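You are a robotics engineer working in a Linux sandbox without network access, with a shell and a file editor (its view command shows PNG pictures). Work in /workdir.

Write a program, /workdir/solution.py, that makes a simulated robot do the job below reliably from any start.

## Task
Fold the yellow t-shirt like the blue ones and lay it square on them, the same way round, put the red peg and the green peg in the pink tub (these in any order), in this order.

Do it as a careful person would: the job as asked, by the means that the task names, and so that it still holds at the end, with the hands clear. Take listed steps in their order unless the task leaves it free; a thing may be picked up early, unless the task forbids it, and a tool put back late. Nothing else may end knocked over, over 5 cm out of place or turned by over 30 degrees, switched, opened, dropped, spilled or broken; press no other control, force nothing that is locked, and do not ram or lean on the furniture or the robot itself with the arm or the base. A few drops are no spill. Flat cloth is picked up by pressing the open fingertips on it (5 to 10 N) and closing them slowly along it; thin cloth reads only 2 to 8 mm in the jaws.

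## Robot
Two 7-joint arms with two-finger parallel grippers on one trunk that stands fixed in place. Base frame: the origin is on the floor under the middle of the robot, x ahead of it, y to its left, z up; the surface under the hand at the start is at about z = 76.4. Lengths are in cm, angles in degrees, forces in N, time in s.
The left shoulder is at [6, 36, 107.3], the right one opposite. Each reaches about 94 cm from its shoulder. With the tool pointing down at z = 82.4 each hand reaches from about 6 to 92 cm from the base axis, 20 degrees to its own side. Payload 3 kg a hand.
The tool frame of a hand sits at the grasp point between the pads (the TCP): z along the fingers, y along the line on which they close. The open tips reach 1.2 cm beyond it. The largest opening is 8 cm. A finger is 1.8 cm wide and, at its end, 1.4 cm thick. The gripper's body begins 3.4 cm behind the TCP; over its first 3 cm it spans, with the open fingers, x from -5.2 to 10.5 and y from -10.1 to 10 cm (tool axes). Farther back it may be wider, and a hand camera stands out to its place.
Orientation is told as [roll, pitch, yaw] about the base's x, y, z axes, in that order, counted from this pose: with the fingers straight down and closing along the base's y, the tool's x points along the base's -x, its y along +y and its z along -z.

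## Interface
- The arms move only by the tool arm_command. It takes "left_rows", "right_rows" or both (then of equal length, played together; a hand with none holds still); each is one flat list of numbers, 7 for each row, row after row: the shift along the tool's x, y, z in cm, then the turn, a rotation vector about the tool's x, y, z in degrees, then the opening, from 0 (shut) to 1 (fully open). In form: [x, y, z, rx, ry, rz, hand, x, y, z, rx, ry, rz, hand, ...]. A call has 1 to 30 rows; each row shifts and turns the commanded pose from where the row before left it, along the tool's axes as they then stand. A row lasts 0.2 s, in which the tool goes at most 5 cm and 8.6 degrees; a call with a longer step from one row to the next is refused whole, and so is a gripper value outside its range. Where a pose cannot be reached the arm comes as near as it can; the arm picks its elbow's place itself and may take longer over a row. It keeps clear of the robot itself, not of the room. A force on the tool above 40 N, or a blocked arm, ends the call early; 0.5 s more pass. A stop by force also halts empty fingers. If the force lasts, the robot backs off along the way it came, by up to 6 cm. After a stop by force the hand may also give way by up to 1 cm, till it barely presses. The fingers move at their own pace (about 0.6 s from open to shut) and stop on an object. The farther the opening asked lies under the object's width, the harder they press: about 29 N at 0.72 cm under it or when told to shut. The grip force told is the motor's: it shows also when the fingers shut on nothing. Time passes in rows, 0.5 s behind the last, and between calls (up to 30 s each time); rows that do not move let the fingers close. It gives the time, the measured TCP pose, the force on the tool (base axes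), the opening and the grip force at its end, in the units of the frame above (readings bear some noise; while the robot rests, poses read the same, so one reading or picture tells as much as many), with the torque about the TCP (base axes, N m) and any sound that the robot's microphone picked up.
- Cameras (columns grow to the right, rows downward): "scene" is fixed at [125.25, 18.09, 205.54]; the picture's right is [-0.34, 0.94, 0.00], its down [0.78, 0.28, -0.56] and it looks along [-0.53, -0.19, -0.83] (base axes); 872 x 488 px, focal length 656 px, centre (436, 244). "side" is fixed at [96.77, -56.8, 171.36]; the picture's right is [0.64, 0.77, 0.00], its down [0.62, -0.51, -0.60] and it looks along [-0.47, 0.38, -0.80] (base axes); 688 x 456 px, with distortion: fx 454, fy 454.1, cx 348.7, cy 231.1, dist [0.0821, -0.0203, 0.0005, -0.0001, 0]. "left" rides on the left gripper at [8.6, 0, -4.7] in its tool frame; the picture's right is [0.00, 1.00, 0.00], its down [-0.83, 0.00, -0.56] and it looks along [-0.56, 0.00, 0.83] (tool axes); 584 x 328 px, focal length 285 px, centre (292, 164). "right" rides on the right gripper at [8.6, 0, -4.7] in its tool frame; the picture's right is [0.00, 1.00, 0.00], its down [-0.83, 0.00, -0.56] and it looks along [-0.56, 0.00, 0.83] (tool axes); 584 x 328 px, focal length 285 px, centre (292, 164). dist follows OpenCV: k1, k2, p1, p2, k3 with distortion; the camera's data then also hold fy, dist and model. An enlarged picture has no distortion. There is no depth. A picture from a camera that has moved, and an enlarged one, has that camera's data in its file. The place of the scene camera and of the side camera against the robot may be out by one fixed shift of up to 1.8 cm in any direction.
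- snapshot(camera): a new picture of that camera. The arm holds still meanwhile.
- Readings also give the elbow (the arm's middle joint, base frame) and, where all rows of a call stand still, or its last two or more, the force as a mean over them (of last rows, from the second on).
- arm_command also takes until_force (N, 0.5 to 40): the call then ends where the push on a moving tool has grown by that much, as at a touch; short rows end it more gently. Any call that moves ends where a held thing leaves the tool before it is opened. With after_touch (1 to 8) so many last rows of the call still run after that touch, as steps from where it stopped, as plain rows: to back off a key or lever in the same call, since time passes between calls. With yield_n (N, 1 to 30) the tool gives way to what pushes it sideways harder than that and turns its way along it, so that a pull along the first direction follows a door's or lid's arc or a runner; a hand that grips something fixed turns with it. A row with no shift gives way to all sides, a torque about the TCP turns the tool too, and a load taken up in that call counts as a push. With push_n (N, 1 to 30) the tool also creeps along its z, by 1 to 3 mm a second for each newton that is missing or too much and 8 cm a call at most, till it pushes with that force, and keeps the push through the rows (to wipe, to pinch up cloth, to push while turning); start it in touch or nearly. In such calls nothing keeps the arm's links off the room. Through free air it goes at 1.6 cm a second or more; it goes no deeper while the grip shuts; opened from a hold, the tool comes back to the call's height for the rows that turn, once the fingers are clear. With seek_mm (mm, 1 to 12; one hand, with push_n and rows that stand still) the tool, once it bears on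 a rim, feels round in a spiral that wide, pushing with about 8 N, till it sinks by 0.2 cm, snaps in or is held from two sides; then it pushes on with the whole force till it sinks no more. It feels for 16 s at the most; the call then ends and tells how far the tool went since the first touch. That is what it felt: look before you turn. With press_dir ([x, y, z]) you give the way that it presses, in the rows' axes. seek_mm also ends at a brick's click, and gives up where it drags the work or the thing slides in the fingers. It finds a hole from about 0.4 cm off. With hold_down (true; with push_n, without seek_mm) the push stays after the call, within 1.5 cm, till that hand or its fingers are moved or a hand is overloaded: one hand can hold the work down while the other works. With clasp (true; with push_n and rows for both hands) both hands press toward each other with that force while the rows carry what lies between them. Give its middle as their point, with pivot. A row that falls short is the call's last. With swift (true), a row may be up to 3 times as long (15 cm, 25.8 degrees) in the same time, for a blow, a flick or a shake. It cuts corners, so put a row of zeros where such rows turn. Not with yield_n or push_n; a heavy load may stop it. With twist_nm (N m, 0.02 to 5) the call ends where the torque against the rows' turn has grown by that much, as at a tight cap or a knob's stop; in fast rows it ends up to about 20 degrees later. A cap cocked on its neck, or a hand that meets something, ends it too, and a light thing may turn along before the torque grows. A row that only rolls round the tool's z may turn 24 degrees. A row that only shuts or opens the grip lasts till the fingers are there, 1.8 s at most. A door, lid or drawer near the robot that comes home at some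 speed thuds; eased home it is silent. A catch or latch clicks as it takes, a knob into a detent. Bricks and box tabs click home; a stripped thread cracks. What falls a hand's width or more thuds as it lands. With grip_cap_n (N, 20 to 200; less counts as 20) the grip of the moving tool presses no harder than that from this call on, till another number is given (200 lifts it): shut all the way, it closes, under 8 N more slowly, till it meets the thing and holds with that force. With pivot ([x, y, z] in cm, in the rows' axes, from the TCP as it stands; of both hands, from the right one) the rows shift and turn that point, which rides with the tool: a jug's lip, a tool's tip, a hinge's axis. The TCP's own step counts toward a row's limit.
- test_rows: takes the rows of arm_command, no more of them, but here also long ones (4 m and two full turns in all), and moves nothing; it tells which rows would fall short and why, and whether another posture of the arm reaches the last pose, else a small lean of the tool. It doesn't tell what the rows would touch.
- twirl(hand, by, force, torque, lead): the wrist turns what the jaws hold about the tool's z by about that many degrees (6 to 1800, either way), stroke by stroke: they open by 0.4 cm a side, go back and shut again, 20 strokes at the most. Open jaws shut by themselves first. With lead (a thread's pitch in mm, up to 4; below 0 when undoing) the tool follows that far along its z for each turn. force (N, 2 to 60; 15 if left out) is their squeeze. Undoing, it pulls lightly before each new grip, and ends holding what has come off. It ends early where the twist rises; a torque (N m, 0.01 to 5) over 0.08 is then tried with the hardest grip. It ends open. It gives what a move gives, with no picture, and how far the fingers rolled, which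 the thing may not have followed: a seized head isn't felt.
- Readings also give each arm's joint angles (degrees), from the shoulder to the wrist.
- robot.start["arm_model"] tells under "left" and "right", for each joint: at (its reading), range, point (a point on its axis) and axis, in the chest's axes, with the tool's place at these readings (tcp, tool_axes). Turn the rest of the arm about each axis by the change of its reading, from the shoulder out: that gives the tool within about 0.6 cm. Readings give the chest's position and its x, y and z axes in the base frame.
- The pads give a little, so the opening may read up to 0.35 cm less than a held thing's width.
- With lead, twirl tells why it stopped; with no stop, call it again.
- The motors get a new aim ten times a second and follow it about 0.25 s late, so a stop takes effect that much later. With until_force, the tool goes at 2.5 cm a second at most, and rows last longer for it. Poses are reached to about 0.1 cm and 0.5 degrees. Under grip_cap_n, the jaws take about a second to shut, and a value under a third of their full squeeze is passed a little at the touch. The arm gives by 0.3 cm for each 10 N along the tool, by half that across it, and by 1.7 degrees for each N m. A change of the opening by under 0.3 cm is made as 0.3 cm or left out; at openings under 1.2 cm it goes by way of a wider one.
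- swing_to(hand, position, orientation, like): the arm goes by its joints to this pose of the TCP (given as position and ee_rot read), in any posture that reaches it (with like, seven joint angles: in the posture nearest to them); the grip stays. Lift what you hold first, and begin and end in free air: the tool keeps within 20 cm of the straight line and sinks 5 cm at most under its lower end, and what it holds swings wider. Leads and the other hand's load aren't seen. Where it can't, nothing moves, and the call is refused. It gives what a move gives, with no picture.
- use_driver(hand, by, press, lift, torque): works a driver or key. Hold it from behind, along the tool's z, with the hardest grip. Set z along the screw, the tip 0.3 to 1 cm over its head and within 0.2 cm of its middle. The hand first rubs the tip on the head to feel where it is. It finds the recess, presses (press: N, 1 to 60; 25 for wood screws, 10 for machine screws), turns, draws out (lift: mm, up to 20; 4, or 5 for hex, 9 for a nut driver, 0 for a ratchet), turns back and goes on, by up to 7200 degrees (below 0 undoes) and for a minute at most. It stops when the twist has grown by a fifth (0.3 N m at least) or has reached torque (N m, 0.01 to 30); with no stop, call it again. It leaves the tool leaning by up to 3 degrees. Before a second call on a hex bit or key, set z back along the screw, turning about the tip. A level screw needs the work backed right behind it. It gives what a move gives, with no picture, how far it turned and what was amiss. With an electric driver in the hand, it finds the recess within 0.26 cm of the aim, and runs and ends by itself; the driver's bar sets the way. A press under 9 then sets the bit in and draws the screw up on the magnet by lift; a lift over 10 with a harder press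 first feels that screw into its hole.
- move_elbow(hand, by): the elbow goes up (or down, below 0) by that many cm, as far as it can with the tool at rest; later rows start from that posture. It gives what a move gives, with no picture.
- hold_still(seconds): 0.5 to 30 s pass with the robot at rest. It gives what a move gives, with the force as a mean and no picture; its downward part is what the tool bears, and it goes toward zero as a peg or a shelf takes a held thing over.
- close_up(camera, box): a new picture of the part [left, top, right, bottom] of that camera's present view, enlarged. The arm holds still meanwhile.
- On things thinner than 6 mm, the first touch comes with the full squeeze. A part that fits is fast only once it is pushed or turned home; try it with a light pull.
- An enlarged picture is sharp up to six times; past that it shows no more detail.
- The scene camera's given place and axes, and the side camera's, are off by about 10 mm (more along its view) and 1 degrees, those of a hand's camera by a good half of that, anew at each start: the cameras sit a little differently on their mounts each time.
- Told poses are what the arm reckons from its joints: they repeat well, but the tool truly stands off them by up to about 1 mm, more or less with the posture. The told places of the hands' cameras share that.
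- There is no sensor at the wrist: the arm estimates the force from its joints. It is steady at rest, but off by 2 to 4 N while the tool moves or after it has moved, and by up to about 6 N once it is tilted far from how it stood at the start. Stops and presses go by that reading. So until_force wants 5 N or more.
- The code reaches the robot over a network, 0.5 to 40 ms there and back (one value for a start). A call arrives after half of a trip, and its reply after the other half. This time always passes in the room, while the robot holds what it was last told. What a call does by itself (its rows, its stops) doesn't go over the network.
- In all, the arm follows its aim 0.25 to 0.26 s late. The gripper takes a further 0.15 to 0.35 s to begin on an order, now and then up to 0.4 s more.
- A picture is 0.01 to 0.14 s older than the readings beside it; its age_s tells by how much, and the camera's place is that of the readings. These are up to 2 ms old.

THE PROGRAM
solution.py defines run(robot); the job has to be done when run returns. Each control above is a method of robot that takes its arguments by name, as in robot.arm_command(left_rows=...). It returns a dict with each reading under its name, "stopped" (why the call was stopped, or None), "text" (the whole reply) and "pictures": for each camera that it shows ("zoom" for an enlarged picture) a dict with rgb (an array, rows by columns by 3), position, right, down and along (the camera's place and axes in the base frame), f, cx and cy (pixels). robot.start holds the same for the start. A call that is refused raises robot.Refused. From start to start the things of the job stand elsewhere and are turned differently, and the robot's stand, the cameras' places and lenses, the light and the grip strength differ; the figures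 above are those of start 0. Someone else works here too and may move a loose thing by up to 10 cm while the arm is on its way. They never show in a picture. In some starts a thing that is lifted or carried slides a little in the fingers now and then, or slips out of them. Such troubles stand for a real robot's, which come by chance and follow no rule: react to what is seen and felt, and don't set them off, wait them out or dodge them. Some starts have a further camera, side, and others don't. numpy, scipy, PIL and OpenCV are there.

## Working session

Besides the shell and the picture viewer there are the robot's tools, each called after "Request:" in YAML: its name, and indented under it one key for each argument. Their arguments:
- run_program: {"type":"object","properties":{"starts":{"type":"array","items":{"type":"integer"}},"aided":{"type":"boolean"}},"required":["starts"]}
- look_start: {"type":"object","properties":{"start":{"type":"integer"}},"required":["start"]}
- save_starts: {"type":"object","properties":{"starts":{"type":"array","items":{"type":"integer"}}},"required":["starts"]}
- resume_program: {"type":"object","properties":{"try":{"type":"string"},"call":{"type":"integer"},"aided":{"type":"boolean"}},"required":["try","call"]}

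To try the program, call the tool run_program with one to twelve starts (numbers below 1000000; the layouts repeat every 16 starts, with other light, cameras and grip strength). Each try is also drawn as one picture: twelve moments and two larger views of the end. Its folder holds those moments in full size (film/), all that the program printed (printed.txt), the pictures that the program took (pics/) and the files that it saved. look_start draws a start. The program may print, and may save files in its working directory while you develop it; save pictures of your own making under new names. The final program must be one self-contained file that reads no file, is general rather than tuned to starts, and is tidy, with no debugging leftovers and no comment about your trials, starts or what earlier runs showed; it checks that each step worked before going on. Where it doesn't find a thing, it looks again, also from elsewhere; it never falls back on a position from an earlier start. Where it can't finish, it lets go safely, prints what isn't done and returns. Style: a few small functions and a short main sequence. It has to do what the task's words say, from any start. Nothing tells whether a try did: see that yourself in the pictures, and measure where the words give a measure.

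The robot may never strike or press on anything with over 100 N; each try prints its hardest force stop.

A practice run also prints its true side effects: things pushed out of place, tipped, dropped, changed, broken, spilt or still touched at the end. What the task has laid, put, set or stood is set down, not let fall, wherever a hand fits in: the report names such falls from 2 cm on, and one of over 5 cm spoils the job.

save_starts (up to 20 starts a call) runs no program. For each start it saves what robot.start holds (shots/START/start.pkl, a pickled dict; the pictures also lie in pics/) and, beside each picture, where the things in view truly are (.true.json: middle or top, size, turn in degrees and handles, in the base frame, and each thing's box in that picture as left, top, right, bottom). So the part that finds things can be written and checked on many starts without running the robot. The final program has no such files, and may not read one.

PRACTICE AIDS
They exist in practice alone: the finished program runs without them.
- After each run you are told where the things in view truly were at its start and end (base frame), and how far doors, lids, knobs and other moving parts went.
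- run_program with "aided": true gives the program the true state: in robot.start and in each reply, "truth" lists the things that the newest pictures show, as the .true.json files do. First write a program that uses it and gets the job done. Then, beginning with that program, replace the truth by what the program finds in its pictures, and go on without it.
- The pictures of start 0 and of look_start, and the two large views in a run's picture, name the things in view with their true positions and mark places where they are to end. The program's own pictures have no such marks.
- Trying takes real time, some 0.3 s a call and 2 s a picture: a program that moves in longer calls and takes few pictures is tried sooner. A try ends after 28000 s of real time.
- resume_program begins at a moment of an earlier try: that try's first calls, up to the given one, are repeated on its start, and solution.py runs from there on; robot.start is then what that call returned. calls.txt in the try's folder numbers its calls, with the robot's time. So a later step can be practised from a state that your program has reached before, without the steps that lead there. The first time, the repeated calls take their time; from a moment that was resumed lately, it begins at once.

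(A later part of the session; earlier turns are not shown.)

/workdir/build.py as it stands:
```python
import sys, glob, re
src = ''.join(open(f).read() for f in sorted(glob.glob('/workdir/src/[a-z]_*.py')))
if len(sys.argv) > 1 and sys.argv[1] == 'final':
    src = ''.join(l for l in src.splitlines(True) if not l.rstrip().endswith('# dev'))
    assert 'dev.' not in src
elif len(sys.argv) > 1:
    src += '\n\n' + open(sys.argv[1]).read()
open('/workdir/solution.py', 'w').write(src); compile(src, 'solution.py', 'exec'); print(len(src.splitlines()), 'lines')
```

View /workdir/v/m.png

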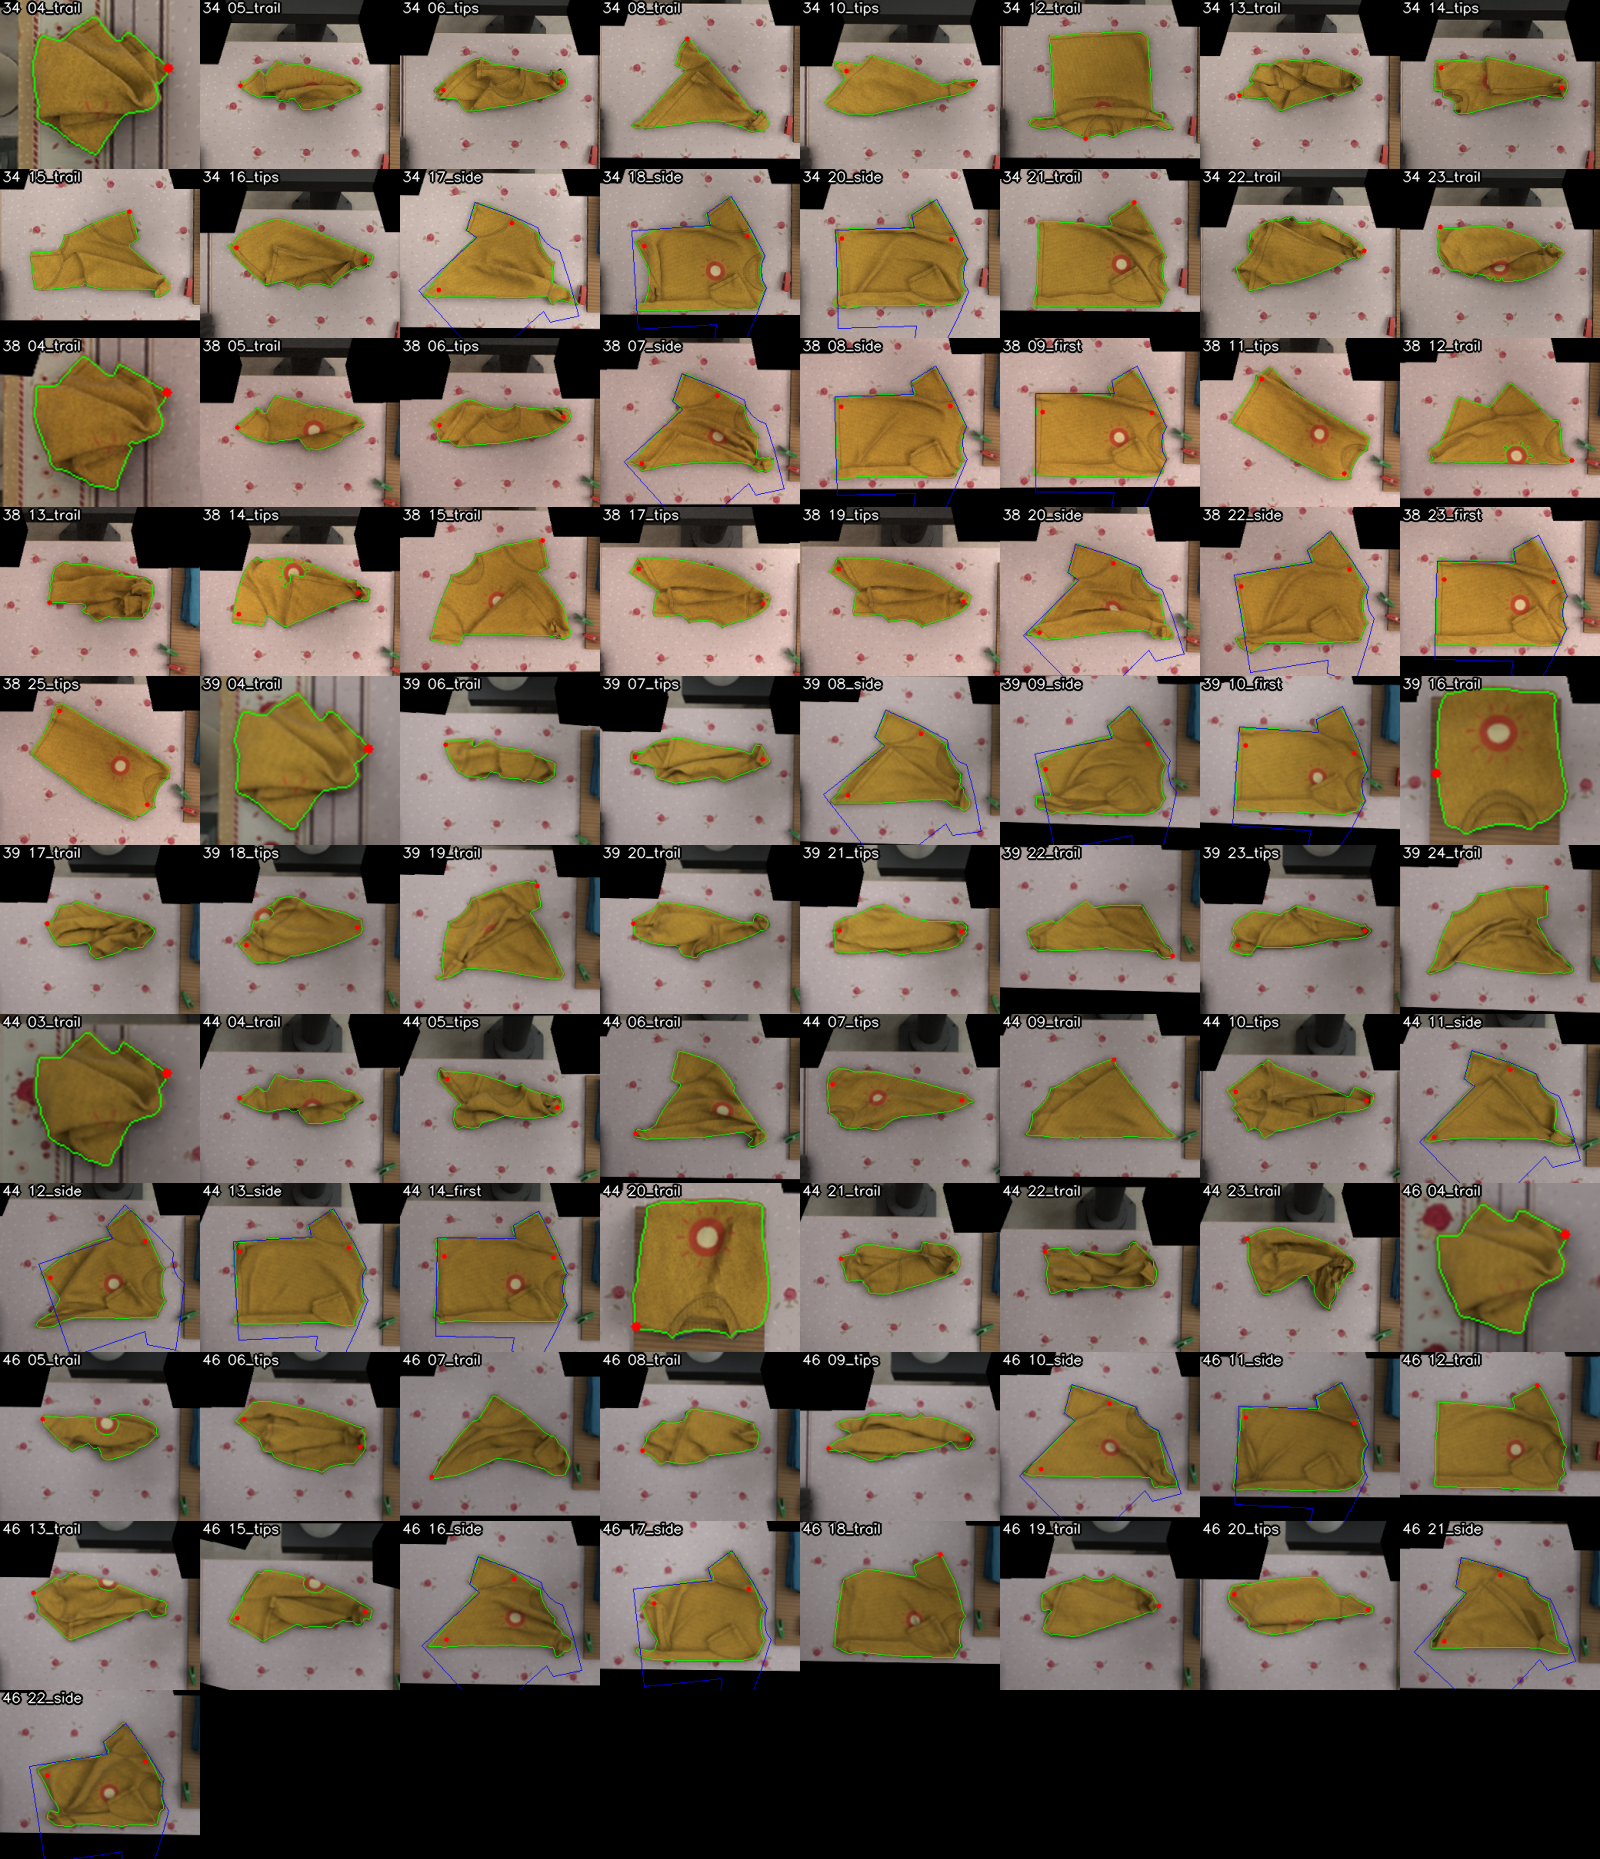

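```bash
cd /workdir && wc -l src/*.py dev.py build.py && cat src/a_base.py
```

```text
  422 src/a_base.py
  105 src/b_room.py
  339 src/c_shirt.py
  122 src/d_pegs.py
   79 dev.py
    8 build.py
 1075 total
"""Fold the yellow t-shirt onto the blue pile, then put the two pegs into the pink tub.

Lengths are in cm, angles in degrees, heights above the table. A pose is
[x, y, z, yaw, lean x, lean y]; the lean is the way the fingers point off the vertical.
A leg maps hands to poses and may also give the "grip" (cm) and the "step" (cm a row).
"""
import re
from contextlib import suppress
from itertools import combinations, islice, product

import cv2
import numpy as np
from numpy.linalg import norm
from scipy import ndimage
from scipy.optimize import least_squares
from scipy.spatial.transform import Rotation
import sys; sys.path.insert(0, "/workdir"); import dev  # dev

HANDS = ("left", "right")
SIDE = {"left": 1, "right": -1}
SHOULDER = {hand: np.array([6.0, 36.0 * SIDE[hand], 107.3]) for hand in HANDS}
CAMERA = np.array([8.6, 0, -4.7])
TABLE = 76.4
TIP = 1.2
PILE_HEIGHT, PILE_WIDTH = 5.0, 18.8
TUB_RIM, TUB_FLOOR = 4.9, 1.2
BLUE = (196, 16, 0.33)
PEGS = {"red peg": (2, 13, 0.42), "green peg": (128, 32, 0.24)}
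BODY = np.array([(x, y, -3.4) for x in np.linspace(-5.2, 10.5, 12) for y in np.linspace(-10.1, 10.1, 15)
                 if x < 5.2 or abs(y) < 5] + [(7 * np.cos(a), 7 * np.sin(a), -13) for a in np.arange(0, 6.2, 0.4)])

CELL = 0.25
ORIGIN = np.array([10.0, -110.0])
GRID = ORIGIN + CELL * np.stack(np.mgrid[:380, :800], -1)
LOOKOUTS = ((55, -20), (55, 35), (50, -65), (72, -30), (72, 30))


class Trouble(Exception):
    """A step did not work out."""


# ---------------------------------------------------------------- geometry

def unit(v):
    return np.asarray(v, float) / (norm(v) + 1e-9)


def heading(v):
    return np.degrees(np.arctan2(v[1], v[0]))


def toward(angle):
    return np.array([np.cos(np.radians(angle)), np.sin(np.radians(angle))])


def wrap(angle, period=360):
    return (angle + period / 2) % period - period / 2


def pose(xy, height, yaw, lean=(0, 0)):
    return np.array([xy[0], xy[1], TABLE + height, yaw, *lean], float)


def raised(p, height):
    return pose(p, height, p[3], p[4:])


def tilt(lean):
    return Rotation.from_rotvec([lean[1], -lean[0], 0], degrees=True).as_matrix()


def axes(p):
    return tilt(p[4:]) @ Rotation.from_euler("z", p[3], degrees=True).as_matrix() @ np.diag([-1.0, 1.0, -1.0])


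def drawn_back(p, rise):
    """The pose moved back along the fingers until it is so much higher."""
    fingers = axes(p)[:, 2]
    return p + [*(fingers * rise / fingers[2]), 0, 0, 0]


def bearing(hand, xy):
    return heading(xy[:2] - SHOULDER[hand][:2])


def mid_yaw(hand, xy):
    """The yaw at which the wrist is in the middle of its range."""
    return bearing(hand, xy) - 45 * SIDE[hand]


def easy_yaw(hand, xy, yaw):
    return mid_yaw(hand, xy) + wrap(yaw - mid_yaw(hand, xy))


def by_distance(xy):
    return sorted(HANDS, key=lambda hand: norm(xy[:2] - SHOULDER[hand][:2]))


def stretch(hand, p):
    """Distance from the shoulder to the wrist."""
    fingers = axes(p)[:, 2]
    flange = p[:3] - SHOULDER[hand] - 21 * fingers
    return norm(flange - 8.8 * unit(flange - (flange @ fingers) * fingers))


def eased(hand, p, level_jaws=False):
    """The pose turned and leant just so far that the arm is neither twisted, stretched nor cramped."""
    twist = p[3] - mid_yaw(hand, p)
    p = p - [0, 0, 0, np.sign(twist) * np.clip(abs(twist) - 150, 0, 30), 0, 0]
    out = toward(bearing(hand, p))
    if level_jaws:
        out = toward(p[3]) * np.sign(toward(p[3]) @ out)
    out = out if stretch(hand, p) > 45 else -out
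    for lean in range(0, 19 if level_jaws else 61, 2):
        leant = p + [0, 0, 0, 0, *(lean * out)]
        if 21 < stretch(hand, leant) < 69:
            break
    return leant


def parked(hand):
    return pose((36, 50 * SIDE[hand]), 36, -70 * SIDE[hand])


def view_pose(hand, xy, height, turn=0, lean=29):
    """The pose that puts the hand's camera over xy; at the usual lean it looks straight down."""
    yaw = np.clip((turn - 180) * SIDE[hand], mid_yaw(hand, xy) - 135, mid_yaw(hand, xy) + 135)
    p = pose(xy, height, yaw, -lean * toward(yaw))
    p[:3] -= axes(p) @ CAMERA
    return p


# ---------------------------------------------------------------- arms

def flat(rows):
    return {hand + "_rows": np.ravel(hand_rows).tolist() for hand, hand_rows in rows.items()}


class Arms:
    """Moves the hands through legs and takes pictures with their cameras."""

    def __init__(self, robot):
        self.robot, self.state = robot, robot.start
        self.grip = {hand: 8.0 for hand in HANDS}
        self.mount = {hand: np.zeros(6) for hand in HANDS}

    def opening(self, hand):
        return self.state[hand + "_opening"]

    def pose(self, hand):
        turn = Rotation.from_euler("xyz", self.state[hand + "_ee_rot"], degrees=True).as_matrix()
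        lean = -unit(turn[:2, 2]) * np.degrees(np.arccos(min(1, turn[2, 2])))
        position = np.array(self.state[hand + "_position"])
        wrist = bearing(hand, position) + SIDE[hand] * self.state[hand + "_joint angles"][6]
        return np.array([*position, wrist + wrap(heading((tilt(lean).T @ turn)[:, 0]) - wrist), *lean])

    def waypoints(self, legs, coarse=False):
        """The legs cut into pieces of one command row each."""
        now, points = {hand: self.pose(hand) for hand in HANDS if any(hand in leg for leg in legs)}, []
        for leg in legs:
            way = {hand: leg.get(hand, now[hand]) - now[hand] for hand in now}
            step, turn = (400, 90) if coarse else (leg.get("step", 4.8), 7.8)
            count = 1 + int(max(max(norm(d[:3]) / step, norm(d[3:]) / turn) for d in way.values()))
            for _ in range(count):
                now = {hand: now[hand] + way[hand] / count for hand in now}
                points.append({**leg, **now})
        return points

    def rows(self, points):
        rows = {hand: [] for hand in HANDS if hand in points[0]}
        for hand in rows:
            a, grip = self.pose(hand), self.grip[hand]
            for point in points:
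                b, grip = point[hand], point.get("grip", grip)
                twist = Rotation.from_matrix(axes(a).T @ axes(b)).as_rotvec(degrees=True)
                rows[hand].append([*(axes(a).T @ (b - a)[:3]), *twist, grip / 8])
                a = b
        return rows

    def reaches(self, legs):
        try:
            return "short" not in self.robot.test_rows(**flat(self.rows(self.waypoints(legs, coarse=True))))["text"]
        except self.robot.Refused:
            return False

    def send(self, rows, **options):
        """Play the rows; tells whether they ran without a stop."""
        self.state = self.robot.arm_command(**flat(rows), **options)
        self.grip.update({hand: 8 * rows[hand][-1][-1] for hand in rows})
        return not self.state["stopped"]

    def move(self, legs):
        """Go through the legs, passing over a few rows that fall short; tells whether the hands arrived."""
        points, shortfalls = self.waypoints(legs), 0
        goal = points[-1]
        while points and shortfalls < 6 and self.send(self.rows(points[:30])):
            short = re.search(r"out of reach\D*(\d+)", self.state["text"])
            shortfalls += bool(short)
            points = self.waypoints(points[int(short[1]) if short else 30:])
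        return all(norm((self.pose(hand) - goal[hand])[:3]) < 2 for hand in HANDS if hand in goal)

    def follow(self, legs):
        if not self.move(legs):
            raise Trouble(self.state["stopped"] or "a pose was out of reach")

    def touch(self, hand, goal):
        """Go slowly toward the goal until the hand meets something, then ease off."""
        if not self.send(self.rows(self.waypoints([{hand: goal, "step": 0.3}])), until_force=5):
            self.move([{hand: drawn_back(self.pose(hand), 0.35)}])

    def jaws(self, hands, opening):
        self.send({hand: [[0] * 6 + [opening / 8]] for hand in hands})

    def release(self, hands, opening):
        """Open the jaws and draw them back along the fingers."""
        self.jaws(hands, opening)
        self.move([{**{hand: eased(hand, drawn_back(self.pose(hand), 7)) for hand in hands}, "step": 2.5}])

    def unwind(self, hand):
        """If the shoulder has flipped over, swing the arm back into its usual posture, high above the table."""
        p, joints = self.pose(hand), self.state[hand + "_joint angles"]
        if dev.P.pop("flip", 0): joints = [999]  # dev
        if abs(joints[0] - bearing(hand, p)) > 80:
            dev.log("   UNWIND", hand, joints)  # dev
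            self.move([{hand: eased(hand, raised(p, 32))}])
            with suppress(self.robot.Refused):
                self.state = self.robot.swing_to(hand=hand, position=self.state[hand + "_position"], orientation=self.state[hand + "_ee_rot"],
                                                 like=[bearing(hand, p), 10, 0, *self.state[hand + "_joint angles"][3:]])
            self.move([{hand: p}])

    def rise(self):
        return {hand: raised(self.pose(hand), max(16, self.pose(hand)[2] - TABLE)) for hand in HANDS}

    def picture(self, hand):
        """A new picture of the hand's camera, with the open fingers blacked out."""
        picture = corrected(self.robot.snapshot(camera=hand)["pictures"][hand], self.mount[hand])
        rgb, p = np.maximum(picture["rgb"], 1), self.pose(hand)
        for side in (1, -1):
            finger = np.array(list(product((-1.5, 1.7), (3.3 * side, 6.6 * side), (-2, 1.8))))
            outline = cv2.convexHull(project(picture, p[:3] + finger @ axes(p).T).astype(np.int32))
            cv2.fillConvexPoly(rgb, outline, (0, 0, 0))
        return {**picture, "rgb": rgb}

    def look(self, xy, height):
        xy = np.clip(xy, (42, -75), (84, 70))
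        hand, other = by_distance(xy)
        self.move([self.rise(), {hand: view_pose(hand, xy, height), other: parked(other), "grip": 8}])
        return self.picture(hand)


# ---------------------------------------------------------------- pictures

def lifted(xy, height):
    return np.insert(np.asarray(xy, float), 2, TABLE + height, axis=-1)


def project(picture, points):
    rays = points - picture["position"]
    scale = picture["f"] / np.maximum(rays @ picture["along"], 1e-3)
    return np.stack([picture["cx"] + scale * (rays @ picture["right"]),
                     picture["cy"] + scale * (rays @ picture["down"])], -1)


def on_table(picture, pixels):
    slopes = (pixels - (picture["cx"], picture["cy"])) / picture["f"]
    rays = picture["along"] + slopes @ np.array([picture["right"], picture["down"]])
    return picture["position"] + rays * (TABLE - picture["position"][2]) / rays[:, 2:]


def plan_view(picture, height):
    """The picture drawn on GRID at that height; black where nothing is seen."""
    pixels = project(picture, lifted(GRID, height)).astype(np.float32) - 0.5
    return cv2.remap(picture["rgb"], pixels[..., 0], pixels[..., 1], cv2.INTER_LINEAR)


def hsv(rgb):
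    smooth = cv2.GaussianBlur(rgb, (0, 0), 0.8).astype(np.float32) / 255
    return np.moveaxis(cv2.cvtColor(smooth, cv2.COLOR_RGB2HSV), -1, 0)


def morph(mask, operation, radius):
    size = 2 * round(radius / CELL) + 1
    disc = cv2.getStructuringElement(cv2.MORPH_ELLIPSE, (size, size))
    return cv2.morphologyEx(mask.astype(np.uint8), operation, disc) > 0


def blobs(mask, least):
    """The connected parts of at least so many square cm, largest first."""
    _, labels, stats, _ = cv2.connectedComponentsWithStats(mask.astype(np.uint8))
    order = 1 + np.argsort(-stats[1:, 4])
    return [labels == label for label in order if stats[label, 4] * CELL ** 2 >= least]


def largest(mask, least):
    parts = blobs(morph(mask, cv2.MORPH_OPEN, CELL), least)
    return ndimage.binary_fill_holes(parts[0]) if parts else np.zeros_like(mask)


def convex(mask):
    hull = cv2.convexHull(cv2.findNonZero(mask.astype(np.uint8)))
    return cv2.fillConvexPoly(np.zeros(mask.shape, np.uint8), hull, 1) > 0


def coloured(rgb, hue, spread, saturation):
    h, s, v = hsv(rgb)
    return (abs(wrap(h - hue)) < spread) & (s > saturation) & (v > 0.08)


def yellow(rgb):
    h, s, v = hsv(rgb)
    return largest((h > 31) & (h < 58) & (s * h / 60 / (1.001 - s) > 0.85) & (v > 0.1), 40)


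def blue(rgb):
    return largest(coloured(rgb, *BLUE), 120)


def pink(rgb):
    return largest(coloured(rgb, 334, 15, 0.6), 25)


def peg(rgb, name, near):
    """The peg-shaped patch of this peg's colour that lies nearest to a place."""
    mask = coloured(rgb, *PEGS[name]) & ~morph(pink(rgb), cv2.MORPH_DILATE, 0.5) & (norm(GRID - near, axis=-1) < 25)
    parts = blobs(morph(mask, cv2.MORPH_CLOSE, 0.5), 3)
    parts = [part for part in parts if 4.5 < rectangle(part)[2] < 7.8 and rectangle(part)[3] < 3.4]
    return min(parts, key=lambda part: norm(centre(part) - near), default=np.zeros_like(mask))


def centre(mask):
    return GRID[mask].mean(0)


def rectangle(mask):
    """Middle, heading of the long side, length and width of the tightest rectangle."""
    middle, sides, angle = cv2.minAreaRect(GRID[mask].astype(np.float32))
    return np.array(middle), wrap(angle + 90 * (sides[1] > sides[0]), 180), max(sides) + CELL, min(sides) + CELL


def depth(mask):
    """Distance from the mask's edge, positive inside."""
    inside = mask.astype(np.uint8)
    cells = cv2.distanceTransform(inside, cv2.DIST_L2, 5) - cv2.distanceTransform(1 - inside, cv2.DIST_L2, 5)
    return CELL * (cells - 0.5 * np.sign(cells))


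def sample(field, points):
    cells = (np.atleast_2d(points)[:, :2] - ORIGIN) / CELL
    return ndimage.map_coordinates(field, cells.T, order=1, mode="nearest")


def find(arms, name, detect, guess, distance=58, height=0.3):
    """Plan view and mask of a thing seen whole and from nearly above; searches if it is not at the guess."""
    for spot, camera_height in [(guess, distance), (guess, 50)] + [(spot, 58) for spot in LOOKOUTS]:
        for _ in range(3):
            rgb = plan_view(arms.look(spot, camera_height), height)
            mask = detect(rgb)
            if not mask.any():
                break
            whole = rgb[morph(mask, cv2.MORPH_DILATE, 0.75)].any(axis=1).all()
            if whole and camera_height == distance and norm(centre(mask) - spot) < distance / 3:
                return rgb, mask
            dev.show("cut", rgb, mask)  # dev
            spot, camera_height = centre(mask), distance
    raise Trouble(f"the {name} was not found")


# ---------------------------------------------------------------- camera mounts

def corrected(picture, mount):
    """The picture with its camera shifted and turned by the error of its mount."""
    told = np.column_stack([picture["right"], picture["down"], picture["along"]])
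    right, down, along = (told @ Rotation.from_rotvec(mount[3:], degrees=True).as_matrix()).T
    return {**picture, "position": picture["position"] + told @ mount[:3], "right": right, "down": down, "along": along}


def table_pattern(picture):
    rgb = plan_view(picture, 0)
    grey = np.log(rgb[..., 1].astype(np.float32) + 8)
    _, s, v = hsv(rgb)
    bare = morph((s < 0.33) & (v > 0.25), cv2.MORPH_CLOSE, 2) & rgb.any(axis=2)
    return cv2.GaussianBlur(grey, (0, 0), 1) - cv2.GaussianBlur(grey, (0, 0), 5), morph(bare, cv2.MORPH_ERODE, 3)


def ties(first, second):
    """Pixels in two pictures that show the same spots of the table."""
    (a, bare_a), (b, bare_b), spots = table_pattern(first), table_pattern(second), []
    corners = cv2.goodFeaturesToTrack(a, 70, 0.003, 12, mask=(bare_a & bare_b).astype(np.uint8))
    for c, r in [] if corners is None else corners[:, 0].astype(int):
        window = b[r - 21:r + 22, c - 21:c + 22]
        if window.shape == (43, 43):
            fit = cv2.matchTemplate(window, a[r - 9:r + 10, c - 9:c + 10], cv2.TM_CCOEFF_NORMED)
            _, score, _, best = cv2.minMaxLoc(cv2.resize(fit, None, fx=5, fy=5, interpolation=cv2.INTER_CUBIC))
            if score > 0.7:
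                spots.append((GRID[r, c], GRID[r, c] + CELL * ((np.array(best[::-1]) - 2) / 5 - 12)))
    spots = lifted(np.reshape(spots, (-1, 2, 2)), 0)
    return project(first, spots[:, 0]), project(second, spots[:, 1])


def mount_error(pictures):
    """The mount error that makes the table's pattern agree in all the pictures."""
    pairs = [(a, b, *ties(a, b)) for a, b in combinations(pictures, 2)]

    def misfit(mount):
        errors = [project(corrected(b, mount), on_table(corrected(a, mount), here)) - there for a, b, here, there in pairs]
        return np.append(0.5 * mount, np.vstack(errors))

    rough = least_squares(misfit, np.zeros(6), loss="soft_l1", f_scale=0.6).x
    dev.log("calib", rough.round(2).tolist(), len(misfit(rough)) // 2, np.median(abs(misfit(rough))))  # dev
    return least_squares(misfit, rough, loss="cauchy", f_scale=0.6).x


def calibrate(arms, spots):
    """Look at a bare spot of the table with each hand from four sides, and note the mount errors."""
    pictures = {hand: [] for hand in spots}
    for height, turn, lean in ((60, 0, 29), (32, 20, 30), (26, 70, 4), (32, 130, 30)):
        back = height * np.tan(np.radians(29 - lean))
        arms.follow([{hand: view_pose(hand, spot - back * toward((turn - 180) * SIDE[hand]), height, turn, lean)
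                      for hand, spot in spots.items()}])
        for hand in spots:
            pictures[hand].append(arms.picture(hand))
    arms.mount.update({hand: mount_error(pictures[hand]) for hand in spots})
```

```bash
cd /workdir && cat src/b_room.py
```

```text
# ---------------------------------------------------------------- the table

class Room:
    """What stands on the table, and the free lane beside the board in which the shirt is handled."""

    def __init__(self):
        self.heights, self.pegs, self.held = {}, {}, []
        self.near = self.lane = self.left = self.tub = self.pile = None
        self.last_peg = 25

    def note(self, name, mask, height, margin=0.5):
        self.heights[name] = height * morph(mask, cv2.MORPH_DILATE, margin).astype(np.float32)

    def height(self, points, but=()):
        return np.max([sample(field, points) for name, field in self.heights.items() if name not in but], axis=0)

    def clearance(self, p, but=()):
        """How far the gripper's body is above what lies under it."""
        points = p[:3] + BODY @ axes(p).T
        return np.min(points[:, 2] - TABLE - self.height(points, but))

    def bare(self, xy, radius):
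        return self.height([xy + radius * toward(angle) for angle in range(0, 360, 20)]).max() < 0.1

    def allows(self, hand, path):
        """Whether the path suits the arm's range and keeps the gripper off the things on the table."""
        bad = [(k, round(p[3] - mid_yaw(hand, p)), round(stretch(hand, p)), round(float(self.clearance(p)), 1), p[:2].round().tolist()) for k, p in enumerate(path) if abs(p[3] - mid_yaw(hand, p)) > 155 or not 18.5 < stretch(hand, p) < 71.5 or self.clearance(p) < 0.5]; dev.why += [(hand[0], *bad[0])] if bad else []  # dev
        return (all(abs(p[3] - mid_yaw(hand, p)) < 155 and 18.5 < stretch(hand, p) < 71.5 for p in path)
                and all(self.clearance(p) > 0.5 for a, b in zip(path, path[1:]) for p in np.linspace(a, b, 6)))


def large_things(rgb):
    """Masks of all that is large and darker or more colourful than the tablecloth, except the shirt."""
    h, s, v = hsv(rgb)
    seen = morph(rgb.any(axis=2), cv2.MORPH_ERODE, 0.5)
    shirt = morph(yellow(rgb) & (h > 34), cv2.MORPH_DILATE, 1)
    other = ((s > 0.38) | (v < 0.5 * np.median(v[seen]))) & seen & ~shirt
    return blobs(morph(morph(other, cv2.MORPH_CLOSE, 0.5), cv2.MORPH_OPEN, 2.5), 30)


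def survey(arms, room):
    """Find the pile, calibrate the hand cameras and map the table."""
    _, pile = find(arms, "blue pile", blue, (52, 20), height=PILE_HEIGHT)
    room.pile = centre(pile)
    calibrate(arms, {"left": room.pile + (6, 30), "right": room.pile + (6, -42)})
    room.note("pile", pile, PILE_HEIGHT + 0.3)
    tall, board = np.zeros_like(pile), pile.copy()
    for shift in ((10, -8), (24, -52)):
        picture = arms.look(room.pile + shift, 58)
        rgb = plan_view(picture, 0.8)
        for part in large_things(rgb):
            ahead, aside = centre(part) - room.pile
            if -5 < ahead < 30 and abs(aside) < 15:
                board |= part
            elif ahead > 5 and aside < -60:
                tall |= (GRID[..., 0] > GRID[part][:, 0].min()) & (GRID[..., 1] < GRID[part][:, 1].max())
        for name in PEGS:
            mask = peg(rgb, name, room.pile + (20, -5))
            if name not in room.pegs and mask.any():
                room.pegs[name] = centre(mask)
                room.note(name, mask, 2.4)
        if room.tub is None and pink(rgb).any():
            room.tub = centre(pink(rgb))
            room.note("tub", pink(plan_view(picture, TUB_RIM)), TUB_RIM)
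        dev.show("survey", rgb, tall | board, whole=True)  # dev
    room.note("board", convex(board), 0.8)
    room.note("tall", tall, 22, 1.5)
    room.near = GRID[board][:, 0].min() - 3
    room.left = GRID[board][:, 1].min()
    right = GRID[tall][:, 1].max(initial=-200)
    room.lane = min(max(room.left - np.clip(27 + room.left / 5, 24.5, 28), right + 31.5), room.left - 24.5)
    dev.log("room", room.pile, room.near, room.left, right, room.lane, list(room.heights))  # dev


def route(hand, spot, onward=(), hover=1):
    """A path down to the spot from above, and on through further poses."""
    return [eased(hand, drawn_back(spot, 11)), drawn_back(spot, hover), spot] + [eased(hand, p) for p in onward]


def legs_of(paths):
    return [dict(zip(paths, poses)) for poses in zip(*paths.values())]


def choose(arms, room, options):
    """For each hand the first of its optional paths that is clear and in reach, or None; idle hands park."""
    fitting = [list(islice((path for path in paths if room.allows(hand, path)), 4)) for hand, paths in options.items()]
    for ranks in sorted(product(*(range(len(paths)) for paths in fitting)), key=sum):
        paths = {hand: fits[rank] for hand, fits, rank in zip(options, fitting, ranks)}
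        first, *others = legs_of(paths)
        if arms.reaches([arms.rise(), {**{hand: parked(hand) for hand in HANDS}, **first}, *others]):
            dev.log("   plan", ranks, [(h[0], p[2].round().tolist(), p[-1].round().tolist()) for h, p in paths.items()]); dev.why.clear()  # dev
            return paths
    dev.log("   no plan", list(map(len, fitting)), [list(dict.fromkeys(str(w) for w in dev.why if w[0] == h[0]))[:3] for h, f in zip(options, fitting) if not f]); dev.why.clear()  # dev
    return None


def approach(arms, paths, gap):
    """Bring the open fingers to just over the spots of the paths."""
    above, over = legs_of(paths)[:2]
    arms.follow([arms.rise(), {**{hand: parked(hand) for hand in HANDS}, **above, "grip": gap}])
    for hand in paths:
        arms.unwind(hand)
    arms.follow([over])
```

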